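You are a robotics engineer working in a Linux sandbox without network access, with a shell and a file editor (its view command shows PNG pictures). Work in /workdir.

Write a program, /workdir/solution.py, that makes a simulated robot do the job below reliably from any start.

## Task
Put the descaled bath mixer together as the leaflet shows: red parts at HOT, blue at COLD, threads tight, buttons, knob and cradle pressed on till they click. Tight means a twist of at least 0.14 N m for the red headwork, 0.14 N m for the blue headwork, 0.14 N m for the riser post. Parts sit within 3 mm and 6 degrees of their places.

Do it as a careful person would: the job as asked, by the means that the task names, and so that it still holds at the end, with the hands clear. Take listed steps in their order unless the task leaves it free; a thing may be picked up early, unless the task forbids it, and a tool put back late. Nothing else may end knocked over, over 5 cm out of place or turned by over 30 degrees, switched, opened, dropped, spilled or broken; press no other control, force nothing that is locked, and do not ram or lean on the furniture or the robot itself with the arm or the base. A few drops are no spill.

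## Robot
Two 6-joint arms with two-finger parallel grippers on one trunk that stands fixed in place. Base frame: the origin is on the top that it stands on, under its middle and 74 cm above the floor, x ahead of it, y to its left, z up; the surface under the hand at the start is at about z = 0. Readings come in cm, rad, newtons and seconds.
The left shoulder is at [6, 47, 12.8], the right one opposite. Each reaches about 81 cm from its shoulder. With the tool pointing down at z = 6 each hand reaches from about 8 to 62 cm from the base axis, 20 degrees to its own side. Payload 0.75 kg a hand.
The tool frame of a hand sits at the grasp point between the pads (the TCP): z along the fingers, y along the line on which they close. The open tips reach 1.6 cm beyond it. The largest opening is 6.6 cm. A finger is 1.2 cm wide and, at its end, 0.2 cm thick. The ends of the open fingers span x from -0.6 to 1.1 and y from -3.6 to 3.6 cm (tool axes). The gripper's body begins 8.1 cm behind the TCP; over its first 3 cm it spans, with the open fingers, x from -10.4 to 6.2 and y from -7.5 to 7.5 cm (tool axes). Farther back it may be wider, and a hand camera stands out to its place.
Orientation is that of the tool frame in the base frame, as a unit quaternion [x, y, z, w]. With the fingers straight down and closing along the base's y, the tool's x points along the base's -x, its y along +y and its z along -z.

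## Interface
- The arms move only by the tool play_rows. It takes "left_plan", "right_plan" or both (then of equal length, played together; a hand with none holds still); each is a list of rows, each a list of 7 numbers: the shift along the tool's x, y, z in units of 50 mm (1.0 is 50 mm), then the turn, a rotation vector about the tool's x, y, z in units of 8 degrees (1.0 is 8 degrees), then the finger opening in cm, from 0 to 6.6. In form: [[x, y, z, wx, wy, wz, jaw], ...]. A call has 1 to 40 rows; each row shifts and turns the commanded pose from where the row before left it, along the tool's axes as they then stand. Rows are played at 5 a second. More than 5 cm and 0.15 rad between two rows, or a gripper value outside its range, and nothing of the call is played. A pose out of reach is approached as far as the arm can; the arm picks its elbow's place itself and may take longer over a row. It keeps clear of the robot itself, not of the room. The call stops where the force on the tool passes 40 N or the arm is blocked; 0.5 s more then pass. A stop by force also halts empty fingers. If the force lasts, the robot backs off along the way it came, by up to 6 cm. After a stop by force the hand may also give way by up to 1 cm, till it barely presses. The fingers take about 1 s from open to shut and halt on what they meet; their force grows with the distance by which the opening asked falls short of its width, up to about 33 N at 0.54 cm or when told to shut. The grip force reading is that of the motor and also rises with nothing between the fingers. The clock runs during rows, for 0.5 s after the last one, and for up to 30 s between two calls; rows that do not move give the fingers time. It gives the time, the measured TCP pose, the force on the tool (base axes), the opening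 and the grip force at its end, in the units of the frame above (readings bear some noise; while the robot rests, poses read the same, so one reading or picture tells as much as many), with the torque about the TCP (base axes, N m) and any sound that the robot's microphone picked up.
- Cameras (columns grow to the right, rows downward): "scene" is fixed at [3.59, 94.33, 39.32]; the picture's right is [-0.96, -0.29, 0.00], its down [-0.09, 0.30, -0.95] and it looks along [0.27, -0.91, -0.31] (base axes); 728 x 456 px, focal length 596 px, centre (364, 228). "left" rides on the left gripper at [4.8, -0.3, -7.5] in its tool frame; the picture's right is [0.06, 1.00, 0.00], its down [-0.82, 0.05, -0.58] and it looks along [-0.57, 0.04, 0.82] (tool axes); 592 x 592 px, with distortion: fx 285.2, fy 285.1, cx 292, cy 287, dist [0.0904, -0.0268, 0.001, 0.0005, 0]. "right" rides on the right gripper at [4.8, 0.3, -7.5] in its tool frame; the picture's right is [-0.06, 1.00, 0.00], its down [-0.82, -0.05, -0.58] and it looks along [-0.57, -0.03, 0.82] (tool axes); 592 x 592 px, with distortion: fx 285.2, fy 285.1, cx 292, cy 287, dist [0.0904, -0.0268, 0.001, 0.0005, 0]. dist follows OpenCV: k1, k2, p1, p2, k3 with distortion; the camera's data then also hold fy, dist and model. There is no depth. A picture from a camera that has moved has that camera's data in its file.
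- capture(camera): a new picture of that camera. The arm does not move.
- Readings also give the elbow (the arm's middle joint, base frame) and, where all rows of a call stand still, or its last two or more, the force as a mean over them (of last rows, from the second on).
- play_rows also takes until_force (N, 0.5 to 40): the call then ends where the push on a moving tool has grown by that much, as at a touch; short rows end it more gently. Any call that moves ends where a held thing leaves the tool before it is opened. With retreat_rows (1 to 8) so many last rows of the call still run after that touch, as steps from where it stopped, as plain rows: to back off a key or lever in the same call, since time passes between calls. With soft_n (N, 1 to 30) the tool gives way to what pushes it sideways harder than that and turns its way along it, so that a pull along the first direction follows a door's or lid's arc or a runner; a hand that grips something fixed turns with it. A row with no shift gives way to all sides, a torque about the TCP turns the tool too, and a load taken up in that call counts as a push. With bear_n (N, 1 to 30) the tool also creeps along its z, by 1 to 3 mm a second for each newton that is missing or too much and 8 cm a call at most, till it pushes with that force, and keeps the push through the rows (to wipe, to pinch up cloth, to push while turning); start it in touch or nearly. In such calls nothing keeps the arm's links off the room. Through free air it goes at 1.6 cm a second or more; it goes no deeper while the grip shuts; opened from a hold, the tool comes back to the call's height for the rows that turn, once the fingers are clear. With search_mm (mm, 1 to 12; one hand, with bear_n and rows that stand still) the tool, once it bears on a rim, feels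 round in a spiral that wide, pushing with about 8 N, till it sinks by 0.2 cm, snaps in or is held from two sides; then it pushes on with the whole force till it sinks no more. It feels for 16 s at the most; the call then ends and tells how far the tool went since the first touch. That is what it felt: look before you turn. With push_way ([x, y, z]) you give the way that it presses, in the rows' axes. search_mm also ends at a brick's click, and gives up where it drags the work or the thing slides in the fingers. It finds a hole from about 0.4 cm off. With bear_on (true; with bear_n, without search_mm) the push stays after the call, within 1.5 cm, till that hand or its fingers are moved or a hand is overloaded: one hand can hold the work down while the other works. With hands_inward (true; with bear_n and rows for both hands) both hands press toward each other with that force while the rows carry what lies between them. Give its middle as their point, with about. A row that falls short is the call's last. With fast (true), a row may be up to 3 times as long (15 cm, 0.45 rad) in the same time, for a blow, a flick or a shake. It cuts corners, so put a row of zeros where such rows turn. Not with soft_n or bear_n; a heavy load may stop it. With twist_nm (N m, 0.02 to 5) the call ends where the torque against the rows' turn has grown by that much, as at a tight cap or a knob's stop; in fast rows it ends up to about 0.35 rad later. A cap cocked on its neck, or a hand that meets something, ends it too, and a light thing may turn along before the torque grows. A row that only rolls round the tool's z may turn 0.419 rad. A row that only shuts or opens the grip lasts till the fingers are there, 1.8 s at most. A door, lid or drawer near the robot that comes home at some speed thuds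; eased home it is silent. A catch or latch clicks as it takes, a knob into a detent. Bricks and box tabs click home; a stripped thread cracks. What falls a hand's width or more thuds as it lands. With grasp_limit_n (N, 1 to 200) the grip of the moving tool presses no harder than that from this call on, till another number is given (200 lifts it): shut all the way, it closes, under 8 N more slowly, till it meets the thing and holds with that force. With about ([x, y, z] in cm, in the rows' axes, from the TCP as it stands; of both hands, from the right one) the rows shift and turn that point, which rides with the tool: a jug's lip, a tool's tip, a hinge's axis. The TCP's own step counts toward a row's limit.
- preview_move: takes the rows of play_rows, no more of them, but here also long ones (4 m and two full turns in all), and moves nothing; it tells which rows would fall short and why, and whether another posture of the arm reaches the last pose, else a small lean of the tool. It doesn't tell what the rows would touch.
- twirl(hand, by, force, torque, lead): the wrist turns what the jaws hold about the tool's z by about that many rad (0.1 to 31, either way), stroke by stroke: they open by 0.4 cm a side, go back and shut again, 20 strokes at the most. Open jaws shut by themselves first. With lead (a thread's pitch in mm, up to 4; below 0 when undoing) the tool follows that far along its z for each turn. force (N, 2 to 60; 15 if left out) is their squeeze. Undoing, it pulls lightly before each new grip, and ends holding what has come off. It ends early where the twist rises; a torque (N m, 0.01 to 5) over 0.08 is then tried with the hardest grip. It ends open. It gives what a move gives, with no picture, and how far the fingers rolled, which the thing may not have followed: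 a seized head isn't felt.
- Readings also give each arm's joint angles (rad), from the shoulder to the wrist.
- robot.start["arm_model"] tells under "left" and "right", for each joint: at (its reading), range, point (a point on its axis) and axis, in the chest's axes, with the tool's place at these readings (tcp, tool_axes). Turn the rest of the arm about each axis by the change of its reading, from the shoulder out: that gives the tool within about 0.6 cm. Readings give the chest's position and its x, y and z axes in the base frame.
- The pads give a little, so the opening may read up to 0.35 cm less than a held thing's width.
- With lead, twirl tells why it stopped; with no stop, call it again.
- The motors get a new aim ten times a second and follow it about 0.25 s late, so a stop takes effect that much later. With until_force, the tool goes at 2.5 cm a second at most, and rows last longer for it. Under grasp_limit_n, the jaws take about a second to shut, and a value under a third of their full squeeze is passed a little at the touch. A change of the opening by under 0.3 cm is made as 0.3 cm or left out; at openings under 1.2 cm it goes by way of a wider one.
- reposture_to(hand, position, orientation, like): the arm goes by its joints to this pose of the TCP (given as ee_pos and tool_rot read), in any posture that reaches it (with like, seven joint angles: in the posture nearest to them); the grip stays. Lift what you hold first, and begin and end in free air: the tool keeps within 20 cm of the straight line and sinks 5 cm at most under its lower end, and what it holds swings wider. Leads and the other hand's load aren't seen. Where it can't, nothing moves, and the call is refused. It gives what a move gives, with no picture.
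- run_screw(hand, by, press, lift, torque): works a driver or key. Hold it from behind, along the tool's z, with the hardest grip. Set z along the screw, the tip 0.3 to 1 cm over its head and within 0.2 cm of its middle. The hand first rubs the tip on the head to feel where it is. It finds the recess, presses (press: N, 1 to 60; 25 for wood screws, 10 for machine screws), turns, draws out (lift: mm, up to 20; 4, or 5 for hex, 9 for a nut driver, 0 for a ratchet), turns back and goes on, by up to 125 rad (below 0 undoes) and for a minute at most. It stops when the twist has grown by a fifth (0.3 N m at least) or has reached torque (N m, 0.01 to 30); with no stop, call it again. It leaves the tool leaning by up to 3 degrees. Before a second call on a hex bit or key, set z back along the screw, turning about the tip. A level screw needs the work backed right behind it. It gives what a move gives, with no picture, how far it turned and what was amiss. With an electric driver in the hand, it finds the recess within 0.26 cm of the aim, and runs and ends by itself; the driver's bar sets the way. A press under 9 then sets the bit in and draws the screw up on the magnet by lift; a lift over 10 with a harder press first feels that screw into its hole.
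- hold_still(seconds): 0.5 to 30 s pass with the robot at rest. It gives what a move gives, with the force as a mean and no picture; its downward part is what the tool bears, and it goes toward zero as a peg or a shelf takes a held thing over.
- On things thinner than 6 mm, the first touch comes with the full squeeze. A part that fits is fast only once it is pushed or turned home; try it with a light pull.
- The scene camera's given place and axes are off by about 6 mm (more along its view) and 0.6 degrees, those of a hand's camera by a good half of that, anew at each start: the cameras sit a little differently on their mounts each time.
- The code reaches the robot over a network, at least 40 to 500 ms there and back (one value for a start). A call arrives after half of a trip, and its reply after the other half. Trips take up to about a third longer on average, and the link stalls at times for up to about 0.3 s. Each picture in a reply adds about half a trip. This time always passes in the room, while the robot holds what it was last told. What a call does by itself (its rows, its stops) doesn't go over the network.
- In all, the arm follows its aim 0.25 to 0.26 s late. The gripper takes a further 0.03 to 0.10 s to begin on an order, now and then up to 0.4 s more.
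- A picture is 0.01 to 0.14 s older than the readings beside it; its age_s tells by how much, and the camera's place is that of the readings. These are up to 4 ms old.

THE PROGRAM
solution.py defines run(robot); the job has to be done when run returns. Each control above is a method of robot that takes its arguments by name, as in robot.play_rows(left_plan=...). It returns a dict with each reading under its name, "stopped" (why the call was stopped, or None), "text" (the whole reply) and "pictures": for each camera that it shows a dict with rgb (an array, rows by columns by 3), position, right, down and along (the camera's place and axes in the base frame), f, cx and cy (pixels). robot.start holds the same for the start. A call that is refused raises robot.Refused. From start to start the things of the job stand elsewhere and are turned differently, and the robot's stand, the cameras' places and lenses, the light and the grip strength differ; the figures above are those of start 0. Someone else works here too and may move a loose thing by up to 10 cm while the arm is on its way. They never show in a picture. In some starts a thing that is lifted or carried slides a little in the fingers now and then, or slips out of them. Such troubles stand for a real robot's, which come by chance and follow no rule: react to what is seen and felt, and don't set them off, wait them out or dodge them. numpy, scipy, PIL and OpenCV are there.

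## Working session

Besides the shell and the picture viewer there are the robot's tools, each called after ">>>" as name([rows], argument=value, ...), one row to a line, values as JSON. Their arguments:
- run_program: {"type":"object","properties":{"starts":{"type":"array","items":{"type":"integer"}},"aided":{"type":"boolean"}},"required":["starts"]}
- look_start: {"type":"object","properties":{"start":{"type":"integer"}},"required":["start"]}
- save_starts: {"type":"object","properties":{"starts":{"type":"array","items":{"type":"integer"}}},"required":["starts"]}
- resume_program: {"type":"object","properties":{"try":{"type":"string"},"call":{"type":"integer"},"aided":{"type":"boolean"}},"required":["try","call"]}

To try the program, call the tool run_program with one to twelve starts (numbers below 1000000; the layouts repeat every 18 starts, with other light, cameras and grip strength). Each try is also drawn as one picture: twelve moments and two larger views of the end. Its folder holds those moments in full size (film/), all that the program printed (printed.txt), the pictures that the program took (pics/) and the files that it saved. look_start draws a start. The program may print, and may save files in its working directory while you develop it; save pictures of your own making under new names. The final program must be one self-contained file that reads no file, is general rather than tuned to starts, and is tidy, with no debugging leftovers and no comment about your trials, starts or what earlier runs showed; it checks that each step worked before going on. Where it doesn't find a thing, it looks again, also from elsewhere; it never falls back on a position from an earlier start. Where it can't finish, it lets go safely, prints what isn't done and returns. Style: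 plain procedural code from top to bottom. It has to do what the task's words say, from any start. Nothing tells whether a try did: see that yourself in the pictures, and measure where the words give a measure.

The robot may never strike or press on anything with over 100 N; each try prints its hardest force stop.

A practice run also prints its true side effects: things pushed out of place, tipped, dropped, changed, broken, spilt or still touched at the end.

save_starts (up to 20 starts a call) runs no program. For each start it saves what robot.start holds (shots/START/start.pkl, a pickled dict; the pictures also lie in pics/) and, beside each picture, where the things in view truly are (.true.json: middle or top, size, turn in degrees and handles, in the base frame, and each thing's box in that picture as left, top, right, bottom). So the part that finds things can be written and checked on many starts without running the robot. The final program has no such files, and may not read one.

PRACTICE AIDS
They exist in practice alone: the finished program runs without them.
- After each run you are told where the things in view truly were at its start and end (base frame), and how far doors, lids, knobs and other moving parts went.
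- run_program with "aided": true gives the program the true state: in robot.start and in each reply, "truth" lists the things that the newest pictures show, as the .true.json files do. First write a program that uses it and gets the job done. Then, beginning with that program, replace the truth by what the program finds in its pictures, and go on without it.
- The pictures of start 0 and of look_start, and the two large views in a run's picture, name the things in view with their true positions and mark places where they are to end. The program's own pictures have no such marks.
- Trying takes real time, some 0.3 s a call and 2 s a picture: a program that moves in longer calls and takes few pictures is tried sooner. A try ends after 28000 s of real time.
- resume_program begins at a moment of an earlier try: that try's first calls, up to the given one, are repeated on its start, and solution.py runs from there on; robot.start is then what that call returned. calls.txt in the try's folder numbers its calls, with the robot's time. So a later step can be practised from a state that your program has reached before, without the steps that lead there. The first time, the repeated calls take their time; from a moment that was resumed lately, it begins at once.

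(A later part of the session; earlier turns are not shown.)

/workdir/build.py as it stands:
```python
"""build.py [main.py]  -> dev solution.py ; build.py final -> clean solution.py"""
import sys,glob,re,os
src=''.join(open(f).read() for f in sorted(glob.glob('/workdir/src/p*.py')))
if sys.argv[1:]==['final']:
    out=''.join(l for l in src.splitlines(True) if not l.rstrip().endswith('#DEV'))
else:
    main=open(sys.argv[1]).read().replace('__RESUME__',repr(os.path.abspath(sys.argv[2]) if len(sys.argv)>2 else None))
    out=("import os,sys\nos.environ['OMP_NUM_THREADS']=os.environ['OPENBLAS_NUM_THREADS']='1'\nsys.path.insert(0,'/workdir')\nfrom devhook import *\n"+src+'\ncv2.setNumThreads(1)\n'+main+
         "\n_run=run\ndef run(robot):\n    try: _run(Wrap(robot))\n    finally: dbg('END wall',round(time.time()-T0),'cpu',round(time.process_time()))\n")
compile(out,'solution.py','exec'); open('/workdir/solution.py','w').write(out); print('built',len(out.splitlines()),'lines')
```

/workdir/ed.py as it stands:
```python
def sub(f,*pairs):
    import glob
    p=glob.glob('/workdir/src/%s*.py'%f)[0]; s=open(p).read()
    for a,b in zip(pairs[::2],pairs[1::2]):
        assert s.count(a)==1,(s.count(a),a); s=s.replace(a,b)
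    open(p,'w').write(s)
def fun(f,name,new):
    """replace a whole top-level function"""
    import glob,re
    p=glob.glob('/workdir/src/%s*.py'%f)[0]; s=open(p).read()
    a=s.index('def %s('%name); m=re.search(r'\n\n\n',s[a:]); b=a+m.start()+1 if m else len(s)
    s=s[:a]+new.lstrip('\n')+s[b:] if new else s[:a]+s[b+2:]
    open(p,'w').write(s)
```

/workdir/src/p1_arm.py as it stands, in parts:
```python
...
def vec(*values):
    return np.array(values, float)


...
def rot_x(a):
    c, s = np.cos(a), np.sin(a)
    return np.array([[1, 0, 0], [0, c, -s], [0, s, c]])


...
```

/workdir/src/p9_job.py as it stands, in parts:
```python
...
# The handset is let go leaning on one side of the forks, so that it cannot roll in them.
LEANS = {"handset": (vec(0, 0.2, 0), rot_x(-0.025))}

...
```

```bash
cd /workdir; python3 - <<'EOF'
from ed import *
sub('p9','(vec(0, 0.2, 0), rot_x(-0.025))}','(vec(0, 0.27, 0), rot_x(-0.035))}')
EOF
grep END runs/022*/dbg.txt | cut -d' ' -f1,3- | head -12; cat src/p6_find.py
```

```text
runs/022_start216/dbg.txt:[649 END wall 3614 cpu 254
runs/022_start217/dbg.txt:[704 END wall 3770 cpu 227
runs/022_start218/dbg.txt:[466 END wall 2714 cpu 331
runs/022_start219/dbg.txt:[707 END wall 3963 cpu 291
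runs/022_start220/dbg.txt:[613 END wall 3749 cpu 176
runs/022_start221/dbg.txt:[626 END wall 3688 cpu 371
runs/022_start222/dbg.txt:[809 END wall 5253 cpu 430
runs/022_start223/dbg.txt:[574 END wall 3315 cpu 171
runs/022_start224/dbg.txt:[603 END wall 3208 cpu 154
runs/022_start225/dbg.txt:[642 END wall 3756 cpu 153
runs/022_start226/dbg.txt:[639 END wall 3967 cpu 340
runs/022_start227/dbg.txt:[644 END wall 3836 cpu 187


# ---------------------------------------------------------------- finding things
# Colours are taken relative to the table's, as log red/green, log blue/green and log brightness.
# For each stuff: their means, their spreads and their correlations.

COLOURS = (((0.16, -0.57, -0.52), (0.134, 0.358, 0.45), (-0.85, -0.92, 0.78)),
           ((-0.05, 0.17, -0.19), (0.045, 0.056, 0.33), (-0.79, -0.45, 0.21)),
           ((1.01, 0.06, -0.63), (0.397, 0.102, 0.39), (-0.29, -0.82, 0.59)),
           ((-0.55, 0.76, -0.58), (0.252, 0.189, 0.35), (-0.81, 0.20, -0.58)),
           ((-0.08, 0.18, 0.26), (0.037, 0.049, 0.17), (-0.86, -0.73, 0.73)),
           ((0.01, -0.01, -0.05), (0.039, 0.048, 0.19), (-0.83, -0.71, 0.67)),
           ((0.24, -0.10, -0.75), (0.045, 0.055, 0.26), (-0.85, -0.53, 0.47)),
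           ((-0.02, 0.16, -2.22), (0.123, 0.150, 0.81), (-0.67, -0.08, -0.10)))
GROUND = BORE
CELL = 0.4
TABLE = vec(4, -58), vec(58, 58)

# For each kind of thing: its shape, how often it repeats round its axis (0: round), the tilts at which it rests.
KINDS = {
    "pegged mat": (pegged_mat_shape(), 1, (0,)),
    "blocked mat": (blocked_mat_shape(), 1, (0,)),
    "mixer": (mixer_shape(), 1, (0,)),
    "piston": (piston_shape(), 0, (0, 90)),
    "jumper": (jumper_shape(), 0, (0, 104)),
    "red headwork": (headwork_shape(RED), 6, (0, 90, 100)),
    "blue headwork": (headwork_shape(BLUE), 6, (0, 90, 100)),
    "shroud": (shroud_shape(), 0, (0, 96, 180)),
    "handle": (handle_shape(), 4, (0, 180)),
    "knob": (knob_shape(), 0, (0, 90, 180)),
    "red button": (button_shape(RED), 0, (0, 90, 180)),
    "blue button": (button_shape(BLUE), 0, (0, 90, 180)),
    "riser": (riser_shape(), 0, (0, 96)),
    "cradle": (cradle_shape(), 2, (0, 75, 180)),
    "handset": (handset_shape(), 1, (0, 60, -60))}
SLABS = ("pegged mat", "blocked mat", "mixer")
THINGS = []


def new_thing(kind, pose):
    return {"kind": kind, "shape": KINDS[kind][0], "pose": pose}


def points_of(thing):
    return carry(thing["pose"], thing["shape"]["centres"])


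def size_of(thing):
    return norm(thing["shape"]["centres"]).max()


def middle_of(thing):
    points = points_of(thing)
    return (points.min(0) + points.max(0)) / 2


def ground_height(points, margin=0.0):
    """The height of the table, mat or board under each point."""
    height = np.zeros(points.shape[:-1])
    for thing in THINGS:
        if thing["kind"] in SLABS:
            slab = thing["shape"]["quads"][thing["shape"]["slab"]].reshape(-1, 3)
            p = local(thing["pose"], points)[..., :2]
            inside = ((p > slab.min(0)[:2] - margin) & (p < slab.max(0)[:2] + margin)).all(-1)
            height = np.maximum(height, inside * slab[:, 2].max())
    return height


def find_leaflet():
    """Stands a wall where most of the points seen high over the table lie in one leaning plane."""
    cloud = JOB["cloud"][(JOB["cloud"][:, 2] > 3) & (norm(JOB["cloud"]) < 90)]
    if len(cloud) < 20:
        return
    a, b, c = cloud[np.random.default_rng(0).integers(len(cloud), size=(3, 500))]
    normals = unit(np.cross(b - a, c - a))
    on = (abs(normals @ cloud.T - (normals * a).sum(1, keepdims=True)) < 0.4) & (abs(normals[:, 2:] - 0.45) < 0.4)
    sheet = cloud[on[on.sum(1).argmax()]]
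    if len(sheet) < 20:
        return
    normal = np.linalg.svd(sheet - sheet.mean(0))[2][2]
    normal *= np.sign(normal[2])
    R = rot_z(np.arctan2(-normal[1], -normal[0]))
    lean = np.arcsin(normal[2])
    low, high = np.percentile(sheet @ R[:, 1], (2, 98)) + vec(-5, 5)
    wall = moved(block((0, low, 0), (0.5, high, 29), WHITE, 0.5), (np.zeros(3), rot_y(lean)))
    shape = joined(wall, block((0.5, low, 0), (18, high, 1), WHITE, 0.5))
    THINGS.append({"kind": "leaflet", "shape": shape, "pose": (-R[:, 0] * (sheet.mean(0) @ normal) / np.cos(lean), R)})


def tints(rgb):
    return np.log(rgb + np.float32(6)) @ np.float32([[1, 0, 1 / 3], [-1, -1, 1 / 3], [0, 1, 1 / 3]])


def learn_table_colour(hand, views):
    grid = np.mgrid[16:42, -50:51, 0:1].reshape(3, -1).T
    seen = []
    for view in views:
        pixels = project(view, local(view["camera"], grid))[0]
        seen.append(tints(pick(view["rgb"], pixels[pick(clear_pixels(view), pixels)])))
    seen = np.vstack(seen)
    ARM[hand]["wood"] = np.median(seen[seen[:, 2] > np.median(seen[:, 2])], 0)


def chances(view):
    """For each pixel of the halved picture, how well it goes with each stuff and with the ground."""
    if "chances" not in view:
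        colours = tints(cv2.pyrDown(view["rgb"])) - ARM[view["hand"]]["wood"]
        odds = []
        for mean, spread, (ab, ac, bc) in COLOURS:
            cov = np.array([[1, ab, ac], [ab, 1, bc], [ac, bc, 1]]) * np.outer(spread, spread)
            miss = (colours - np.float32(mean)) @ np.float32(np.linalg.cholesky(np.linalg.inv(cov)))
            odds.append((1 + (miss ** 2).sum(-1) / 5) ** -4 / np.sqrt(np.linalg.det(cov)))
        p = np.dstack(odds + [odds[WOOD] + odds[MAT]]) / sum(odds)[..., None]
        p[..., CHROME] += 0.7 * p[..., WHITE]
        p[..., WHITE] += 0.3 * p[..., CHROME]
        view["chances"] = np.uint8(255 * np.minimum(p, 1))
    return view["chances"]


def gather_evidence(views, low, high):
    """For each cell of a box over the table, the chances of each stuff, as a mean over the pictures.

    Pixels that show a known thing count little, and as ground.
    """
    axes = [np.arange(a, b, CELL, dtype=np.float32) for a, b in zip(low, high)]
    plane = np.dstack(np.meshgrid(*axes, [0], indexing="ij"))
    total = np.zeros((32,) + plane.shape[:2] + (GROUND + 1,), np.float32)
    count = np.full(total.shape[:3], 0.1, np.float32)
    for view in views:
        known = cv2.dilate(np.uint8(view["depth"] < 1e3), np.ones((5, 5), np.uint8))
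        worth = clear_pixels(view) * np.float32(1 - 0.75 * known)
        image = np.where(known[::2, ::2, None], np.uint8(255 * (np.arange(GROUND + 1) == GROUND)), chances(view))
        for level in range(len(total)):
            seen = local(view["camera"], plane + UP * level * CELL)
            pixels = project(view, seen)[0]
            weight = np.float32(pick(worth, pixels) * np.minimum(1, (27 / norm(seen)) ** 4))
            total[level] += weight[..., None] * cv2.remap(image, np.float32(pixels / 2), None, cv2.INTER_LINEAR)
            count[level] += weight
    return np.uint8(total / count[..., None]), plane


def telling(shape, R):
    """How much the colour of each quad tells; steep chrome mirrors the table."""
    level = shape["normals"] @ R[2] > 0.65
    return np.where(level, vec(1, 1, 1, 1, 1, 0, 1, 1, 0)[shape["stuff"]], vec(1, 0.05, 1, 1, 1, 0, 1, 0, 0)[shape["stuff"]])


def sample(weights, count):
    return np.searchsorted(np.cumsum(weights) / weights.sum(), (np.arange(count) + 0.5) / count)


def resting_origin(shape, R):
    """Where a shape's origin is when it rests in this turn with its middle over the frame's origin."""
    points = shape["centres"] @ R.T
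    return -np.r_[(points.min(0) + points.max(0))[:2] / 2, (shape["quads"] @ R[2]).min()]


def template(shape, R):
    """For a shape resting in this turn: its origin, and the cells (level, x, y, stuff) on it and round it."""
    points, normals, origin = shape["centres"] @ R.T, shape["normals"] @ R.T, resting_origin(shape, R)
    stuff, up = shape["stuff"], normals[:, 2]
    weights = shape["areas"] * telling(shape, R) * np.maximum(up + 0.3, 0) * shape["open"]
    body = sample(weights / np.sqrt(np.bincount(stuff, weights) + 0.1)[stuff], 120)
    outer = shape["open"] & (up > -0.5) & ((up < 0.5) | (stuff != MAT)) & (stuff != WOOD)
    halo = sample(shape["areas"] * outer, 80)
    spots = np.vstack([points[body], points[halo] + 0.8 * normals[halo]]) + origin
    stuff = np.r_[stuff[body], np.full(len(halo), WOOD if MAT in stuff else GROUND)]
    return origin, np.c_[np.int32(np.round(np.maximum(spots[:, 2], 0) / CELL)), np.int32(np.round(spots[:, :2] / CELL)), stuff]


def resting_turns(kind):
    shape, repeats, tilts = KINDS[kind]
    turns = []
    for tilt in tilts:
        R = rot_x(np.radians(tilt))
        span = 2 * np.pi if tilt % 180 else 2 * np.pi / repeats if repeats else 0
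        step = min(0.5, 1.5 / np.ptp(shape["centres"] @ R.T, axis=0)[:2].max())
        yaws = np.arange(-0.7, 0.7, step) if "mat" in kind else np.linspace(0, span, int(span / step) + 1, endpoint=False)
        turns += [rot_z(yaw) @ R for yaw in yaws]
    return np.array(turns)


def likely_poses(kind, volume, plane):
    """Yields, place after place, the poses at which the evidence looks most like this kind of thing."""
    shape = KINDS[kind][0]
    stuffs = [s for s in set(shape["stuff"]) if s not in (WOOD, BORE)]
    levels = 8 + int(shape["centres"][:, 2].max() / CELL)
    signs = cv2.blur(np.float32(volume[:levels, :, :, stuffs].sum(-1).max(0)), (3, 3))
    floor = ground_height(plane)
    known = [thing for thing in THINGS if "mat" not in thing["kind"]]
    if known and kind not in SLABS:
        signs *= solid(known).query(plane + UP * (floor[..., None] + 1), distance_upper_bound=1)[0] > 0.6
    xs, ys = np.nonzero(signs > 50)
    levels = np.int32(floor[xs, ys] / CELL + 0.5)
    turns, steps = resting_turns(kind), np.array(volume.strides)
    templates = [template(shape, R) for R in turns]
    scores = np.zeros((len(turns), len(xs)))
    for k, (_, cells) in enumerate(templates):
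        seen = volume.take((np.c_[levels, xs, ys] @ steps[:3])[:, None] + cells @ steps, mode="clip")
        groups = np.float32(cells[:, 3:] == np.unique(cells[:, 3]))
        scores[k] = np.exp(np.log(seen @ groups / groups.sum(0) / 255 + 0.02) @ groups.mean(0))
    ways = turns[:, :, [2, 0] if KINDS[kind][1] in (1, 2) else [2]]
    while len(xs) and scores.max() > 0:
        best, n = scores.max(), scores.max(0).argmax()
        close = np.hypot(xs - xs[n], ys - ys[n]) * CELL < 2
        here, poses = scores * close, []
        here[turns[:, 2, 2] > 0.99] *= best / max(here[turns[:, 2, 2] > 0.99].max(), 1e-9)
        while len(poses) < 6 and here.max() > 0.7 * best:
            k, n = np.unravel_index(here.argmax(), here.shape)
            poses.append((plane[xs[n], ys[n]] + UP * levels[n] * CELL + templates[k][0], turns[k]))
            dbg("likely", kind, poses[-1][0], turns[k][:, 2], here[k, n], level=3)  #DEV
            here[(ways * ways[k]).sum(1).min(1) > 0.95] = 0
            here[abs(turns[:, 2, 2] - turns[k, 2, 2]) < 0.01] *= 0.95
        scores[:, close] = 0
        yield poses


def tipped_poses(thing):
    """The poses in which a thing that is at the edge of a mat may lean off it."""
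    middle, ring = middle_of(thing), np.c_[circle(24), np.zeros(24)]
    slope = ground_height(middle + 2.5 * ring) @ ring
    turns = [rot(tilt * np.cross(unit(slope), UP)) @ levelled(thing["pose"][1]) for tilt in (0.3, 0.5)]
    return [(np.r_[middle[:2], z] + resting_origin(thing["shape"], R), R) for R in turns for z in (0, 0.4)
            if norm(slope) > 1 and thing["kind"] not in SLABS]


def best_views(thing, views, count):
    """The pictures that show the most of a thing."""
    points = points_of(thing)[::9]
    worth = []
    for view in views:
        pixels = project(view, local(view["camera"], points))[0]
        worth.append(pick(clear_pixels(view), pixels).mean() ** 2 / norm(points.mean(0) - view["camera"][0]))
    return [views[k] for k in np.argsort(worth)[::-1][:count] if worth[k] > 0.1 * max(worth)]


def colour_match(thing, views):
    """How far the pixels that a thing would cover have its colours."""
    shape = thing["shape"]
    stuff, worth = shape["stuff"], telling(shape, thing["pose"][1])
    quads, seen = [np.zeros(0, int)], [np.zeros(0)]
    for view in views:
        image, _, depths = draw(view, shape, thing["pose"])
        image = (image * clear_pixels(view) * (depths[image] < view.get("depth", 1e3) + 0.3))[::2, ::2]
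        quads.append(image[image > 0] - 1)
        seen.append(chances(view)[image > 0, stuff[quads[-1]]] / 255)
    quads = np.concatenate(quads)
    counts = np.bincount(stuff[quads], worth[quads], BORE + 1)
    means = np.bincount(stuff[quads], worth[quads] * np.concatenate(seen), BORE + 1) / (counts + 1e-9)
    vague = np.isin(np.arange(BORE + 1), (CHROME, BLACK))
    doubt = np.maximum(1 - means / np.where(vague, 0.4, 0.55), 0) * counts / (counts + np.where(vague, 60, 15))
    return np.prod(1 - np.where(np.arange(BORE + 1) == BLACK, 0.3, 0.8) * doubt)


def settle(thing, views, spread, reaches, count=6):
    """Fits a thing to the pictures and judges how well it matches them."""
    views = best_views(thing, views, count)
    thing["pose"], edges = fit(thing["shape"], thing["pose"], views, spread, reaches)
    colours = 1 if "mat" in thing["kind"] else colour_match(thing, views)
    thing.update(edges=edges, match=edges * colours)
    thing["detail"] = edges, colours, len(views)  #DEV
    return thing


def likeliest(guesses):
    return max(guesses, key=lambda guess: guess["match"] - guess.get("doubt", 0))


def knob_way_round(thing, views):
    """A knob's two ends differ by little but the bore; where that shows at the other one, it is taken end for end."""
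    length, rings, wrong = thing["shape"]["centres"][:, 2].max(), np.vstack([0.12 * circle(8), 0.6 * circle(8)]), 0
    for view, (height, way) in product(best_views(thing, views, 8), ((0, -1), (length, 1))):
        end = carry(thing["pose"], np.c_[rings, np.full(16, height)])
        pixels = project(view, local(view["camera"], end))[0]
        if way * unit(view["camera"][0] - end[0]) @ thing["pose"][1][:, 2] > 0.35 and pick(clear_pixels(view), pixels).all():
            centre, rim = np.median(tints(pick(view["rgb"], pixels))[:, 2].reshape(2, 8), 1)
            wrong += way * np.clip(rim - centre - 0.2, -0.1, 0.3)
    dbg("knob end", wrong)  #DEV
    if wrong <= 0:
        return thing["pose"]
    turned = dict(thing, pose=chain(thing["pose"], (length * UP, rot_y(np.pi))))
    return settle(turned, views, [0.3] * 3 + [0.15] * 3, (0.35, 0.2, 0.1), 10)["pose"]


def handle_way_round(thing, views):
    """A level handle's two sides differ by little but the height of its spokes; in doubt it is taken as upright."""
    middle, (x, y, _) = carry(thing["pose"], UP), thing["pose"][1][:, 0]
    turns = [rot_z(np.arctan2(y, x)) @ rot_x(tilt) for tilt in (0, np.pi)]
    sides = [dict(thing, pose=(middle - R[:, 2], R), doubt=doubt) for R, doubt in zip(turns, (0, 0.01))]
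    return likeliest(settle(side, views, [0.3] * 3 + [0.003, 0.003, 0.1], (0.35, 0.2, 0.1), 10) for side in sides)["pose"]


def right_way_round(thing, views):
    if thing["kind"] == "knob":
        thing["pose"] = knob_way_round(thing, views)
    if thing["kind"] == "handle" and abs(thing["pose"][1][2, 2]) > 0.995 and thing["pose"][0][2] < 6:
        thing["pose"] = handle_way_round(thing, views)
    return thing


def solid(things):
    """A search tree of the things' points that stand above the ground."""
    return cKDTree(np.vstack([points_of(thing)[~thing["shape"]["slab"]] for thing in things]))


def overlap(a, b):
    if (a["kind"] in SLABS) != (b["kind"] in SLABS) and "mixer" not in (a["kind"], b["kind"]):
        return False
    small, large = sorted((a, b), key=lambda thing: thing["shape"]["areas"].sum())
    return np.median(cKDTree(points_of(large)).query(points_of(small)[::5])[0]) < (3 if "mat" in a["kind"] else 0.55)


def find(kinds, views, low, high, least=0.42):
    """Looks for one thing of each kind listed and adds those found to THINGS; gives the kinds not found."""
    wanted, guesses = list(kinds), []

    def accept(thing, match):
        taken = any(overlap(thing, other) for other in THINGS)
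        dbg("guess", thing["kind"], middle_of(thing), thing["match"], np.array(thing["detail"]), taken, level=3)  #DEV
        if thing["kind"] in wanted and thing["match"] > match and not taken:
            wanted.remove(thing["kind"])
            THINGS.append(right_way_round(settle(thing, views, [0.3] * 3 + [0.15] * 3, (0.2, 0.1), 10), views))

    for places, sure in ((2, 0.6), (5, 0.58), (20, 0.55), (60, 0.5)):
        if not wanted:
            break
        views = [behind(view, [thing for thing in THINGS if thing["kind"] in KINDS]) for view in views]
        volume, plane = gather_evidence([behind(view, THINGS) for view in views], low, high)
        for kind in sorted(set(wanted), key=lambda kind: (-KINDS[kind][0]["areas"].sum(), kind)):
            tilt = 0.02 if kind in SLABS else 0.25
            manner = views, [0.6] * 3 + [tilt, tilt, 0.2], (0.7, 0.35, 0.15), 5
            for _, poses in zip(range(places + wanted.count(kind)), likely_poses(kind, volume, plane)):
                best = likeliest(settle(new_thing(kind, pose), *manner) for pose in poses)
                if best["match"] > 0.3:
                    raised = [shifted(pose, 0.5 * UP) for pose in poses if best["match"] < sure]
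                    best = likeliest([best] + [settle(new_thing(kind, pose), *manner) for pose in tipped_poses(best) + raised])
                guesses.append(best)
                accept(best, sure)
                if kind not in wanted:
                    break
    for thing in sorted(guesses, key=lambda thing: -thing["match"]):
        accept(thing, least)
    return wanted


def level_world(views):
    """Corrects the calibrated frame so that the mats and the board lie at height zero."""
    feet = np.vstack([carry(thing["pose"], vec((-7, 0, 0), (7, 0, 0))) for thing in THINGS if thing["kind"] in SLABS])
    firm = np.vstack([np.c_[feet[:, :2], np.ones(len(feet))], 5 * EYE[:2]])
    a, b, c = np.linalg.lstsq(firm, np.r_[feet[:, 2], 0, 0], rcond=None)[0]
    dbg("level", a, b, c, feet[:, 2] - firm[:-2] @ vec(a, b, c))  #DEV
    JOB["level"] = -c * UP, swing(unit(vec(-a, -b, 1)), UP)
    for thing in THINGS:
        thing["pose"] = chain(JOB["level"], thing["pose"])
    for view in views:
        view["camera"] = chain(JOB["level"], view["camera"])
    JOB["cloud"] = carry(JOB["level"], JOB["cloud"])
```

```bash
cd /workdir; rm -rf runs/015_* runs/016_* runs/013_* runs/014_* runs/023_*/pics runs/024_*/pics; python3 build.py final; python3 lint.py | grep -v shadows; grep -n -i "dbg\|devhook\|open(\|stash\|snapshot\|truth\|RESUME\|detail" solution.py; cp solution.py old/final_026.py; cp -r src old/src_026; df -h . | tail -1
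```

```text
built 2361 lines
unused top: ['run']
long []
/dev/vda        252G   25G   57G  30% /
```

>>> run_program(starts=[228,229,230,231,232,233,234,235,236,237,238,239])

```text
start 228: the program ran to its end; ended at 1357 s after 678 calls; force stops 0; side effects: none; picture: runs/026_start228/film.png
truly, at the start (base frame, cm): bath mixer body middle [30.2, -4.0, 4.6], turned -173.0 degrees; washer jumper middle [37.1, 22.4, 2.3], turned -34.0 degrees; bell shroud middle [41.8, 17.0, 2.1], turned 96.0 degrees; washer jumper middle [26.0, 25.5, 2.3], turned 88.0 degrees; bell shroud middle [31.3, 24.0, 2.4], turned -82.0 degrees; diverter piston middle [32.9, 34.5, 2.4], turned 112.0 degrees; cross handle middle [27.9, -18.3, 1.0], turned -53.0 degrees; cross handle middle [32.3, -35.7, 1.8], turned -81.0 degrees; shower handset middle [46.0, -32.4, 3.4], turned -81.0 degrees; red headwork middle [48.8, 29.3, 1.3], turned -95.0 degrees; red index button middle [21.0, 22.8, 1.5], turned 44.0 degrees; blue headwork middle [42.9, 25.4, 1.0], turned 22.0 degrees; blue index button middle [21.6, 11.6, 0.7], turned -64.0 degrees; diverter knob middle [29.8, 18.0, 1.9], turned -82.0 degrees; riser post middle [38.3, -30.3, 2.1], turned -143.0 degrees; handset cradle middle [39.4, -38.5, 3.1], turned -81.0 degrees
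truly, at the end (base frame, cm): bath mixer body middle [30.2, -4.1, 4.6], turned -174.0 degrees; bell shroud middle [21.5, -7.4, 10.1], turned 85.0 degrees; bell shroud middle [39.5, -5.5, 10.1], turned 8.0 degrees; cross handle middle [39.4, -5.5, 12.6], turned -83.0 degrees; cross handle middle [21.5, -7.3, 12.6], turned -84.0 degrees; shower handset middle [31.8, -6.3, 19.8], turned -174.0 degrees; red index button middle [39.4, -5.5, 14.3], turned -161.0 degrees; blue index button middle [21.5, -7.4, 14.3], turned -83.0 degrees; diverter knob middle [29.9, -0.9, 9.3], turned -92.0 degrees; riser post middle [30.4, -6.5, 13.6], turned 149.0 degrees; handset cradle middle [30.4, -6.5, 20.0], turned -174.0 degrees; shower parts board middle [38.1, -33.2, 2.2], turned -81.0 degrees; valve parts board middle [30.5, 25.4, 1.0], turned -82.0 degrees; orange towel middle [53.7, 43.2, 2.5], its own corners [[52.9, 51.2, 0.5], [44.2, 40.0, 1.5], [63.3, 39.5, 0.3], [49.5, 48.7, 5.4]], 24% lying open

start 229: the program ran to its end; ended at 1650 s after 682 calls; force stops 0; side effects: none; picture: runs/026_start229/film.png
truly, at the start (base frame, cm): bath mixer body middle [33.3, 4.0, 4.6], turned -76.0 degrees; washer jumper middle [37.0, 38.3, 1.7], turned 6.0 degrees; bell shroud middle [34.4, 24.1, 2.4], turned -130.0 degrees; washer jumper middle [24.6, 35.4, 2.3], turned -157.0 degrees; bell shroud middle [27.4, 29.8, 2.4], turned -76.0 degrees; diverter piston middle [35.9, 33.1, 2.4], turned -125.0 degrees; cross handle middle [32.6, -20.6, 1.8], turned -80.0 degrees; cross handle middle [34.0, -29.0, 1.8], turned -80.0 degrees; shower handset middle [47.7, -25.7, 3.4], turned -80.0 degrees; red headwork middle [32.4, 38.3, 4.2], turned -76.0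 degrees; red index button middle [15.7, 25.4, 0.7], turned 13.0 degrees; blue headwork middle [23.8, 43.2, 1.0], turned 103.0 degrees; blue index button middle [22.9, 18.6, 0.7], turned 78.0 degrees; diverter knob middle [26.5, 23.7, 1.9], turned -76.0 degrees; riser post middle [38.1, -10.3, 1.3], turned 115.0 degrees; handset cradle middle [41.1, -31.8, 3.1], turned -80.0 degrees
truly, at the end (base frame, cm): bath mixer body middle [33.0, 3.9, 4.6], turned -77.0 degrees; bell shroud middle [33.3, 13.2, 10.1], turned -119.0 degrees; bell shroud middle [37.3, -4.4, 10.1], turned -15.0 degrees; cross handle middle [33.2, 13.2, 12.6], turned 14.0 degrees; cross handle middle [37.3, -4.4, 12.6], turned 13.0 degrees; shower handset middle [35.0, 5.7, 19.8], turned -77.0 degrees; red index button middle [33.2, 13.2, 14.3], turned -42.0 degrees; blue index button middle [37.3, -4.3, 14.3], turned 92.0 degrees; diverter knob middle [29.8, 3.1, 9.3], turned -78.0 degrees; riser post middle [35.2, 4.4, 13.6], turned 25.0 degrees; handset cradle middle [35.2, 4.4, 20.0], turned -75.0 degrees; valve parts board middle [26.3, 31.3, 1.0], turned -75.0 degrees; orange towel middle [47.7, 51.2, 2.5], its own corners [[46.0, 59.1, 0.5], [38.6, 47.0, 1.5], [57.6, 48.5, 0.3], [42.9, 56.3, 5.4]], 24% lying open; shower parts board middle [39.6, -26.6, 2.2], turned -81.0 degrees

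start 230: the program ran to its end; ended at 1097 s after 558 calls; force stops 0; side effects: none; picture: runs/026_start230/film.png
truly, at the start (base frame, cm): bath mixer body middle [30.3, -5.4, 4.6], turned 9.0 degrees; washer jumper middle [17.1, 29.2, 2.3], turned -162.0 degrees; bell shroud middle [36.5, 20.6, 2.4], turned 23.0 degrees; washer jumper middle [26.3, 31.3, 2.3], turned 38.0 degrees; bell shroud middle [27.5, 25.1, 2.4], turned -79.0 degrees; diverter piston middle [23.7, 35.1, 2.4], turned -109.0 degrees; cross handle middle [28.7, -21.7, 1.8], turned 113.0 degrees; cross handle middle [29.6, -34.9, 1.8], turned 76.0 degrees; shower handset middle [44.4, -28.3, 3.4], turned -82.0 degrees; red headwork middle [33.0, 33.3, 4.2], turned -79.0 degrees; red index button middle [15.7, 19.2, 1.0], turned -89.0 degrees; blue headwork middle [35.1, 27.7, 2.1], turned -78.0 degrees; blue index button middle [17.7, 6.8, 0.7], turned -158.0 degrees; diverter knob middle [29.6, 19.7, 1.9], turned 144.0 degrees; riser post middle [36.1, -22.9, 6.2], turned -82.0 degrees; handset cradle middle [37.7, -34.3, 3.1], turned -82.0 degrees
truly, at the end (base frame, cm): bath mixer body middle [30.5, -5.8, 4.6], turned 7.0 degrees; bell shroud middle [21.2, -4.6, 10.1], turned -13.0 degrees; bell shroud middle [39.1, -2.5, 10.1], turned 121.0 degrees; cross handle middle [39.1, -2.4, 12.6], turned -174.0 degrees; cross handle middle [21.2, -4.5, 12.6], turned 97.0 degrees; shower handset middle [28.7, -3.6, 19.8], turned 7.0 degrees; red index button middle [21.2, -4.6, 14.3], turned 32.0 degrees; blue index button middle [39.1, -2.4, 14.3], turned 174.0 degrees; diverter knob middle [30.8, -9.1, 9.3], turned -142.0 degrees; riser post middle [30.2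, -3.5, 13.6], turned -58.0 degrees; handset cradle middle [30.2, -3.5, 20.0], turned -173.0 degrees; valve parts board middle [26.5, 26.5, 1.0], turned -78.0 degrees; shower parts board middle [36.6, -28.9, 2.2], turned -82.0 degrees; orange towel middle [48.8, 45.5, 2.5], its own corners [[47.6, 53.4, 0.5], [39.5, 41.8, 1.5], [58.6, 42.3, 0.3], [44.3, 50.8, 5.4]], 24% lying open

start 231: the program ran to its end; ended at 2309 s after 834 calls; force stops 0; side effects: none; picture: runs/026_start231/film.png
truly, at the start (base frame, cm): bath mixer body middle [35.6, -3.4, 4.6], turned -96.0 degrees; washer jumper middle [45.7, 17.9, 2.3], turned -21.0 degrees; bell shroud middle [49.3, 29.3, 2.4], turned -68.0 degrees; washer jumper middle [25.0, 27.4, 0.6], turned -97.0 degrees; bell shroud middle [39.0, 22.8, 2.4], turned -96.0 degrees; diverter piston middle [31.3, 31.6, 2.4], turned 107.0 degrees; cross handle middle [25.3, -21.1, 1.8], turned 151.0 degrees; cross handle middle [23.5, -38.5, 1.8], turned 169.0 degrees; shower handset middle [39.8, -34.6, 3.4], turned -96.0 degrees; red headwork middle [38.7, 36.8, 1.0], turned 88.0 degrees; red index button middle [29.7, 22.8, 1.5], turned 97.0 degrees; blue headwork middle [42.1, 27.6, 2.1], turned -78.0 degrees; blue index button middle [30.4, 18.2, 1.5], turned -96.0 degrees; diverter knob middle [39.2, 16.7, 1.9], turned 76.0 degrees; riser post middle [33.1, -27.3, 6.2], turned -96.0 degrees; handset cradle middle [31.8, -38.7, 3.1], turned -96.0 degrees
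truly, at the end (base frame, cm): bath mixer body middle [36.6, -6.0, 4.6], turned -69.0 degrees; bell shroud middle [35.6, 3.2, 10.1], turned -72.0 degrees; bell shroud middle [42.0, -13.6, 10.1], turned -26.0 degrees; cross handle middle [35.6, 3.2, 12.6], turned -158.0 degrees; cross handle middle [42.0, -13.6, 12.6], turned -70.0 degrees; shower handset middle [39.8, -34.6, 3.4], turned -96.0 degrees; red index button middle [35.6, 3.2, 14.3], turned 76.0 degrees; blue index button middle [42.0, -13.6, 14.3], turned 46.0 degrees; diverter knob middle [33.6, -7.2, 9.3], turned 76.0 degrees; riser post middle [38.8, -5.2, 13.8], turned -18.0 degrees; handset cradle middle [31.8, -38.7, 3.1], turned -96.0 degrees; shower parts board middle [32.4, -33.3, 2.2], turned -96.0 degrees; valve parts board middle [38.6, 24.4, 1.0], turned -96.0 degrees; yellow t-shirt middle [53.5, -48.8, 3.1], its own corners (two of the hem, then the upper outer ends) [[50.2, -49.6, 0.9], [52.7, -50.5, 0.1], [58.4, -57.9, 0.1], [51.8, -38.5, 0.2]], the middle of its top edge [58.0, -47.6, 0.2], 22% lying open
Not done (a thing was not found): riser, cradle, handset

start 232: the program ran to its end; ended at 1212 s after 597 calls; force stops 0; side effects: none; picture: runs/026_start232/film.png
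truly, at the start (base frame, cm): bath mixer body middle [32.4, -1.2, 4.6], turned -127.0 degrees; washer jumper middle [35.8, 33.3, 2.3], turned -166.0 degrees; bell shroud middle [29.3, 34.6, 2.4], turned -78.0 degrees; washer jumper middle [22.0, 30.0, 2.3], turned -78.0 degrees; bell shroud middle [30.7, 27.7, 2.4], turned -78.0 degrees; diverter piston middle [39.4, 39.6, 1.6], turned -178.0 degrees; cross handle middle [33.8, -22.2, 1.8], turned -78.0 degrees; cross handle middle [32.3, -31.3, 1.8], turned 177.0 degrees; shower handset middle [49.0, -26.8, 3.4], turned -78.0 degrees; red headwork middle [33.7, 39.7, 2.1], turned 150.0 degrees; red index button middle [23.0, 25.1, 1.5], turned -78.0 degrees; blue headwork middle [34.0, 22.5, 2.1], turned -170.0 degrees; blue index button middle [21.4, 16.1, 1.0], turned -25.0 degrees; diverter knob middle [29.5, 21.6, 1.9], turned -78.0 degrees; riser post middle [40.3, -21.9, 6.2], turned -78.0 degrees; handset cradle middle [42.6, -33.1, 3.1], turned -78.0 degrees
truly, at the end (base frame, cm): bath mixer body middle [32.3, -1.2, 4.6], turned -127.0 degrees; bell shroud middle [28.7, -9.8, 10.1], turned -22.0 degrees; bell shroud middle [39.4, 4.6, 10.1], turned -136.0 degrees; diverter piston middle [34.0, -2.6, 8.8], turned 161.0 degrees; cross handle middle [28.7, -9.8, 12.6], turned -127.0 degrees; cross handle middle [39.5, 4.6, 12.6], turned 143.0 degrees; shower handset middle [35.0, -1.4, 19.8], turned -127.0 degrees; red index button middle [39.5, 4.6, 14.3], turned -48.0 degrees; blue index button middle [28.7, -9.8, 14.3], turned 171.0 degrees; diverter knob middle [29.6, 0.8, 9.3], turned -122.0 degrees; riser post middle [34.1, -2.6, 13.6], turned -65.0 degrees; handset cradle middle [34.1, -2.6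, 20.0], turned -127.0 degrees; valve parts board middle [29.8, 29.0, 1.0], turned -78.0 degrees; shower parts board middle [41.1, -27.8, 2.2], turned -79.0 degrees; orange towel middle [51.8, 48.2, 2.5], its own corners [[50.5, 56.2, 0.5], [42.6, 44.4, 1.5], [61.7, 45.1, 0.3], [47.3, 53.5, 5.4]], 24% lying open

start 233: the program ran to its end; ended at 1432 s after 649 calls; force stops 0; side effects: none; picture: runs/026_start233/film.png
truly, at the start (base frame, cm): bath mixer body middle [38.0, 3.7, 4.6], turned -87.0 degrees; washer jumper middle [28.7, 38.3, 2.3], turned -87.0 degrees; bell shroud middle [34.8, 39.3, 2.4], turned 41.0 degrees; washer jumper middle [28.9, 33.8, 2.3], turned -87.0 degrees; bell shroud middle [34.5, 29.6, 2.4], turned -150.0 degrees; diverter piston middle [25.6, 43.6, 0.8], turned -178.0 degrees; cross handle middle [32.6, -21.1, 1.8], turned -89.0 degrees; cross handle middle [31.0, -30.8, 1.8], turned -88.0 degrees; shower handset middle [46.7, -28.5, 3.4], turned -89.0 degrees; red headwork middle [41.5, 41.3, 2.1], turned 152.0 degrees; red index button middle [29.2, 28.8, 1.5], turned -87.0 degrees; blue headwork middle [42.5, 23.3, 2.1], turned -149.0 degrees; blue index button middle [24.7, 21.8, 0.7], turned -59.0 degrees; diverter knob middle [34.2, 22.7, 1.9], turned 37.0 degrees; riser post middle [39.1, -22.0, 6.2], turned -89.0 degrees; handset cradle middle [39.3, -33.5, 3.1], turned -89.0 degrees
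truly, at the end (base frame, cm): bath mixer body middle [37.5, 4.0, 4.6], turned -87.0 degrees; bell shroud middle [39.4, 13.2, 10.1], turned 18.0 degrees; bell shroud middle [40.4, -4.9, 10.1], turned -96.0 degrees; cross handle middle [40.4, -4.8, 12.6], turned 3.0 degrees; cross handle middle [39.5, 13.1, 12.6], turned 94.0 degrees; shower handset middle [39.7, 5.8, 19.8], turned -87.0 degrees; red index button middle [39.4, 13.1, 14.3], turned -84.0 degrees; blue index button middle [40.3, -4.8, 14.3], turned 51.0 degrees; diverter knob middle [34.3, 3.9, 9.3], turned -105.0 degrees; riser post middle [39.9, 4.1, 13.6], turned -145.0 degrees; handset cradle middle [39.9, 4.2, 20.0], turned -86.0 degrees; valve parts board middle [36.6, 31.7, 1.0], turned -87.0 degrees; shower parts board middle [39.0, -28.1, 2.2], turned -90.0 degrees; orange towel middle [61.2, 47.3, 2.5], its own corners [[61.1, 55.4, 0.5], [51.5, 45.0, 1.5], [70.5, 42.8, 0.3], [57.5, 53.2, 5.4]], 24% lying open

start 234: the program ran to its end; ended at 1223 s after 419 calls; force stops 0; side effects: none; picture: runs/026_start234/film.png
truly, at the start (base frame, cm): bath mixer body middle [33.8, 4.1, 4.6], turned -94.0 degrees; washer jumper middle [31.7, 36.3, 2.3], turned -176.0 degrees; bell shroud middle [47.2, 42.4, 2.0], turned -56.0 degrees; washer jumper middle [36.9, 40.8, 2.3], turned -4.0 degrees; bell shroud middle [42.0, 20.8, 2.2], turned 9.0 degrees; diverter piston middle [31.2, 25.8, 2.4], turned -102.0 degrees; cross handle middle [23.8, -20.8, 1.8], turned -171.0 degrees; cross handle middle [21.1, -31.8, 1.8], turned -76.0 degrees; shower handset middle [39.0, -26.5, 3.4], turned -94.0 degrees; red headwork middle [25.4, 43.2, 1.1], turned 128.0 degrees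; red index button middle [26.2, 30.5, 1.5], turned 33.0 degrees; blue headwork middle [47.1, 34.9, 2.1], turned -25.0 degrees; blue index button middle [22.2, 12.6, 0.7], turned -145.0 degrees; diverter knob middle [35.9, 24.3, 1.9], turned 179.0 degrees; riser post middle [32.0, -19.4, 6.2], turned -94.0 degrees; handset cradle middle [31.2, -30.9, 3.1], turned -94.0 degrees
truly, at the end (base frame, cm): bath mixer body middle [33.8, 4.1, 4.6], turned -94.0 degrees; bell shroud middle [47.2, 42.4, 2.0], turned -56.0 degrees; washer jumper middle [36.9, 40.8, 2.3], turned -4.0 degrees; bell shroud middle [42.0, 20.8, 2.2], turned 9.0 degrees; diverter piston middle [-7.0, 26.7, 0.8], turned -15.0 degrees; cross handle middle [23.7, -20.8, 1.8], turned -172.0 degrees; cross handle middle [21.0, -31.8, 1.8], turned -76.0 degrees; shower handset middle [13.7, 0.5, 1.5], turned -90.0 degrees; red headwork middle [25.4, 43.2, 1.1], turned 128.0 degrees; blue headwork middle [47.1, 34.9, 2.1], turned -25.0 degrees; blue index button middle [22.2, 12.6, 0.7], turned -145.0 degrees; diverter knob middle [35.9, 24.3, 1.9], turned 179.0 degrees; riser post middle [31.9, -19.4, 6.2], turned -94.0 degrees; handset cradle middle [31.0, -30.9, 3.1], turned -94.0 degrees; valve parts board middle [35.7, 32.0, 1.0], turned -94.0 degrees; shower parts board middle [31.4, -25.4, 2.2], turned -94.0 degrees
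Not done (a thing was not found): piston, jumper, jumper, red headwork, blue headwork, shroud, shroud, handle, handle, knob, red button, handle, blue button, handle, riser, cradle, handset

start 235: the program ran to its end; ended at 1493 s after 603 calls; force stops 0; side effects: none; picture: runs/026_start235/film.png
truly, at the start (base frame, cm): bath mixer body middle [31.0, 1.8, 4.6], turned -80.0 degrees; washer jumper middle [28.9, 33.8, 2.3], turned -1.0 degrees; bell shroud middle [37.3, 31.8, 2.1], turned -161.0 degrees; washer jumper middle [12.0, 27.8, 0.6], turned -87.0 degrees; bell shroud middle [36.5, 22.8, 2.4], turned -154.0 degrees; diverter piston middle [29.2, 30.3, 2.4], turned -96.0 degrees; cross handle middle [28.7, -21.3, 1.8], turned -79.0 degrees; cross handle middle [25.7, -32.5, 1.3], turned -37.0 degrees; shower handset middle [43.9, -26.0, 3.4], turned -79.0 degrees; red headwork middle [25.2, 26.5, 2.1], turned 141.0 degrees; red index button middle [19.1, 25.6, 1.5], turned -80.0 degrees; blue headwork middle [33.8, 37.5, 2.1], turned -72.0 degrees; blue index button middle [21.7, 21.7, 1.5], turned 103.0 degrees; diverter knob middle [25.5, 22.0, 1.9], turned -80.0 degrees; riser post middle [35.5, -22.5, 2.1], turned 122.0 degrees; handset cradle middle [37.5, -32.3, 3.1], turned -79.0 degrees
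truly, at the end (base frame, cm): bath mixer body middle [30.8, 2.2, 4.6], turned -80.0 degrees; bell shroud middle [34.8, -6.1, 10.1], turned 123.0 degrees; bell shroud middle [31.5, 11.5, 10.1], turned -127.0 degrees; cross handle middle [31.5, 11.5, 12.6], turned 102.0 degrees; cross handle middle [34.7, -6.2, 12.6], turned -78.0 degrees; shower handset middle [32.8, 4.1, 19.8], turned -79.0 degrees; red index button middle [31.4, 11.5, 14.3], turned -66.0 degrees; blue index button middle [34.7, -6.2, 14.3], turned -10.0 degrees; diverter knob middle [27.6, 1.6, 9.3], turned -123.0 degrees; riser post middle [33.1, 2.7, 13.6], turned -122.0 degrees; handset cradle middle [33.1, 2.7, 20.0], turned 101.0 degrees; valve parts board middle [26.0, 29.4, 1.0], turned -80.0 degrees; shower parts board middle [36.0, -27.0, 2.2], turned -79.0 degrees; orange towel middle [48.4, 48.0, 2.5], its own corners [[47.3, 56.0, 0.5], [39.1, 44.4, 1.5], [58.2, 44.7, 0.3], [44.0, 53.4, 5.4]], 24% lying open

start 236: the program ran to its end; ended at 1179 s after 608 calls; force stops 0; side effects: none; picture: runs/026_start236/film.png
truly, at the start (base frame, cm): bath mixer body middle [27.8, -1.1, 4.6], turned 117.0 degrees; washer jumper middle [10.0, 22.6, 0.6], turned -71.0 degrees; bell shroud middle [20.6, 33.4, 2.4], turned -147.0 degrees; washer jumper middle [16.1, 25.6, 2.3], turned -76.0 degrees; bell shroud middle [23.4, 23.9, 2.4], turned 115.0 degrees; diverter piston middle [28.5, 35.2, 2.4], turned 140.0 degrees; cross handle middle [28.4, -25.8, 1.8], turned 162.0 degrees; cross handle middle [30.8, -39.4, 1.8], turned 155.0 degrees; shower handset middle [45.9, -29.8, 3.4], turned -76.0 degrees; red headwork middle [33.3, 33.6, 1.3], turned 40.0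 degrees; red index button middle [13.7, 19.5, 1.1], turned -45.0 degrees; blue headwork middle [31.7, 25.5, 4.2], turned -76.0 degrees; blue index button middle [16.2, 14.4, 1.5], turned 90.0 degrees; diverter knob middle [24.1, 17.6, 1.9], turned -76.0 degrees; riser post middle [37.0, -25.3, 6.2], turned -76.0 degrees; handset cradle middle [39.9, -36.4, 3.1], turned -76.0 degrees
truly, at the end (base frame, cm): bath mixer body middle [27.8, -1.1, 4.6], turned 117.0 degrees; bell shroud middle [21.7, 5.8, 10.1], turned -171.0 degrees; bell shroud middle [29.9, -10.2, 10.1], turned -171.0 degrees; diverter piston middle [25.7, -2.2, 8.8], turned 108.0 degrees; cross handle middle [21.6, 5.8, 12.6], turned -154.0 degrees; cross handle middle [29.9, -10.1, 12.6], turned -151.0 degrees; shower handset middle [26.5, -3.6, 19.8], turned 117.0 degrees; red index button middle [29.9, -10.2, 14.3], turned 60.0 degrees; blue index button middle [21.6, 5.8, 14.3], turned -135.0 degrees; diverter knob middle [30.7, 0.4, 9.3], turned -71.0 degrees; riser post middle [25.8, -2.2, 13.6], turned -38.0 degrees; handset cradle middle [25.8, -2.2, 20.0], turned 118.0 degrees; valve parts board middle [23.7, 25.2, 1.0], turned -75.0 degrees; orange towel middle [45.0, 45.3, 2.5], its own corners [[43.3, 53.2, 0.5], [36.0, 41.0, 1.5], [55.0, 42.7, 0.3], [40.2, 50.3, 5.4]], 24% lying open; shower parts board middle [38.2, -31.2, 2.2], turned -76.0 degrees

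start 237: the program ran to its end; ended at 1242 s after 604 calls; force stops 0; side effects: none; picture: runs/026_start237/film.png
truly, at the start (base frame, cm): bath mixer body middle [35.4, 1.7, 4.6], turned 105.0 degrees; washer jumper middle [12.2, 32.2, 1.7], turned 80.0 degrees; bell shroud middle [24.4, 35.1, 2.4], turned -75.0 degrees; washer jumper middle [28.1, 39.8, 2.3], turned 44.0 degrees; bell shroud middle [26.2, 28.3, 2.4], turned -75.0 degrees; diverter piston middle [32.4, 25.6, 2.4], turned -109.0 degrees; cross handle middle [32.5, -22.5, 1.8], turned -79.0 degrees; cross handle middle [34.1, -30.8, 1.8], turned -79.0 degrees; shower handset middle [47.7, -27.2, 3.4], turned -79.0 degrees; red headwork middle [17.9, 34.8, 2.1], turned -54.0 degrees; red index button middle [16.0, 25.7, 1.5], turned 135.0 degrees; blue headwork middle [33.1, 33.7, 1.8], turned -36.0 degrees; blue index button middle [20.2, 3.0, 0.7], turned -40.0 degrees; diverter knob middle [25.4, 22.2, 1.9], turned -75.0 degrees; riser post middle [39.1, -22.2, 6.2], turned -79.0 degrees; handset cradle middle [41.3, -33.5, 3.1], turned -79.0 degrees
truly, at the end (base frame, cm): bath mixer body middle [35.4, 1.8, 4.6], turned 105.0 degrees; bell shroud middle [30.9, 10.0, 10.1], turned -107.0 degrees; bell shroud middle [35.5, -7.4, 10.1], turned -180.0 degrees; cross handle middle [30.9, 9.9, 12.6], turned -75.0 degrees; cross handle middle [35.5, -7.4, 12.6], turned 14.0 degrees; shower handset middle [33.5, -0.1, 19.8], turned 105.0 degrees; red index button middle [35.5, -7.5, 14.3], turned -22.0 degrees; blue index button middle [30.9, 9.9, 14.3], turned -35.0 degrees; diverter knob middle [38.6, 2.7, 9.3], turned -123.0 degrees; riser post middle [33.2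, 1.2, 13.6], turned 101.0 degrees; handset cradle middle [33.2, 1.2, 20.0], turned -75.0 degrees; valve parts board middle [25.2, 29.6, 1.0], turned -75.0 degrees; orange towel middle [46.1, 50.0, 2.5], its own corners [[44.3, 57.9, 0.5], [37.1, 45.7, 1.5], [56.1, 47.5, 0.3], [41.3, 55.0, 5.4]], 24% lying open; shower parts board middle [40.0, -28.1, 2.2], turned -79.0 degrees

start 238: the program ran to its end; ended at 1304 s after 654 calls; force stops 0; side effects: none; picture: runs/026_start238/film.png
truly, at the start (base frame, cm): bath mixer body middle [33.4, 2.5, 4.6], turned -76.0 degrees; washer jumper middle [16.0, 35.3, 2.3], turned 5.0 degrees; bell shroud middle [27.6, 35.7, 2.4], turned 133.0 degrees; washer jumper middle [16.3, 31.8, 2.3], turned 141.0 degrees; bell shroud middle [27.6, 28.3, 2.4], turned -76.0 degrees; diverter piston middle [32.3, 23.6, 2.4], turned -76.0 degrees; cross handle middle [30.8, -16.9, 1.8], turned 0.0 degrees; cross handle middle [36.0, -35.3, 1.8], turned 21.0 degrees; shower handset middle [48.2, -25.3, 3.4], turned -76.0 degrees; red headwork middle [34.8, 34.6, 2.1], turned -8.0 degrees; red index button middle [16.2, 24.3, 1.1], turned -92.0 degrees; blue headwork middle [35.6, 26.0, 2.1], turned -171.0 degrees; blue index button middle [17.5, 19.8, 1.1], turned 12.0 degrees; diverter knob middle [26.6, 22.2, 1.9], turned -76.0 degrees; riser post middle [39.3, -20.8, 6.2], turned -76.0 degrees; handset cradle middle [42.1, -31.9, 3.1], turned -76.0 degrees
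truly, at the end (base frame, cm): bath mixer body middle [33.3, 2.4, 4.6], turned -77.0 degrees; bell shroud middle [37.6, -5.9, 10.1], turned 10.0 degrees; bell shroud middle [33.5, 11.6, 10.1], turned -92.0 degrees; cross handle middle [37.6, -5.8, 12.6], turned 13.0 degrees; cross handle middle [33.5, 11.7, 12.6], turned -166.0 degrees; shower handset middle [35.2, 4.3, 19.8], turned -77.0 degrees; red index button middle [33.4, 11.7, 14.3], turned 23.0 degrees; blue index button middle [37.6, -5.8, 14.3], turned 113.0 degrees; diverter knob middle [30.1, 1.6, 9.3], turned -115.0 degrees; riser post middle [35.5, 2.9, 13.6], turned -70.0 degrees; handset cradle middle [35.5, 2.9, 20.0], turned -75.0 degrees; valve parts board middle [26.7, 29.6, 1.0], turned -76.0 degrees; orange towel middle [47.7, 49.8, 2.5], its own corners [[46.1, 57.6, 0.5], [38.7, 45.6, 1.5], [57.7, 47.1, 0.3], [43.0, 54.8, 5.4]], 24% lying open; shower parts board middle [40.6, -26.7, 2.2], turned -76.0 degrees

start 239: the program ran to its end; ended at 1478 s after 716 calls; force stops 0; side effects: none; picture: runs/026_start239/film.png
truly, at the start (base frame, cm): bath mixer body middle [33.0, 1.3, 4.6], turned -95.0 degrees; washer jumper middle [26.0, 37.7, 2.3], turned -26.0 degrees; bell shroud middle [34.9, 39.0, 2.4], turned -179.0 degrees; washer jumper middle [34.3, 33.3, 2.3], turned -47.0 degrees; bell shroud middle [35.7, 27.6, 2.4], turned -95.0 degrees; diverter piston middle [41.2, 19.9, 2.4], turned 96.0 degrees; cross handle middle [24.7, -21.1, 1.8], turned -95.0 degrees; cross handle middle [18.2, -33.5, 1.1], turned -65.0 degrees; shower handset middle [38.0, -29.8, 3.4], turned -95.0 degrees; red headwork middle [40.8, 37.3, 2.1], turned -23.0 degrees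; red index button middle [22.8, 22.0, 0.7], turned 101.0 degrees; blue headwork middle [26.0, 31.3, 2.1], turned -142.0 degrees; blue index button middle [22.5, 12.7, 0.7], turned 72.0 degrees; diverter knob middle [32.9, 22.2, 1.9], turned -95.0 degrees; riser post middle [33.1, -16.2, 2.6], turned -41.0 degrees; handset cradle middle [30.2, -34.1, 3.1], turned -95.0 degrees
truly, at the end (base frame, cm): bath mixer body middle [32.9, 1.3, 4.6], turned -94.0 degrees; bell shroud middle [34.6, -7.9, 10.1], turned -150.0 degrees; bell shroud middle [35.9, 10.2, 10.1], turned -104.0 degrees; cross handle middle [35.9, 10.1, 12.6], turned -3.0 degrees; cross handle middle [34.5, -7.8, 12.6], turned -4.0 degrees; shower handset middle [35.3, 2.8, 19.8], turned -94.0 degrees; red index button middle [35.9, 10.1, 14.3], turned 105.0 degrees; blue index button middle [34.5, -7.8, 14.3], turned 54.0 degrees; diverter knob middle [29.6, 1.6, 9.3], turned -112.0 degrees; riser post middle [35.2, 1.2, 13.6], turned -157.0 degrees; handset cradle middle [35.2, 1.2, 20.0], turned -94.0 degrees; shower parts board middle [30.3, -28.7, 2.2], turned -95.0 degrees; valve parts board middle [35.2, 29.2, 1.0], turned -95.0 degrees; yellow t-shirt middle [52.0, -43.5, 3.1], its own corners (two of the hem, then the upper outer ends) [[48.8, -44.4, 0.9], [51.3, -45.3, 0.1], [57.2, -52.6, 0.1], [50.1, -33.4, 0.2]], the middle of its top edge [56.6, -42.2, 0.2], 22% lying open
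```

```bash
cd /workdir; ls runs/026_start231 runs/026_start231/film; ls runs/026_start231/pics | wc -l; sed -n 1,5p runs/026_start231/calls.txt | cut -c1-250; cat runs/026_start231/printed.txt
```

```text
runs/026_start231:
calls.txt
film
film.png
pics
printed.txt
solution.py

runs/026_start231/film:
00_0s.png
01_57s.png
02_129s.png
03_243s.png
04_343s.png
05_550s.png
06_765s.png
07_1120s.png
08_1318s.png
09_1653s.png
10_1956s.png
11_2309s.png
514
1 3.8 s play_rows
2 6.3 s play_rows
3 6.7 s capture
4 10.8 s play_rows
5 11.2 s capture
Not done (a thing was not found): riser, cradle, handset
```

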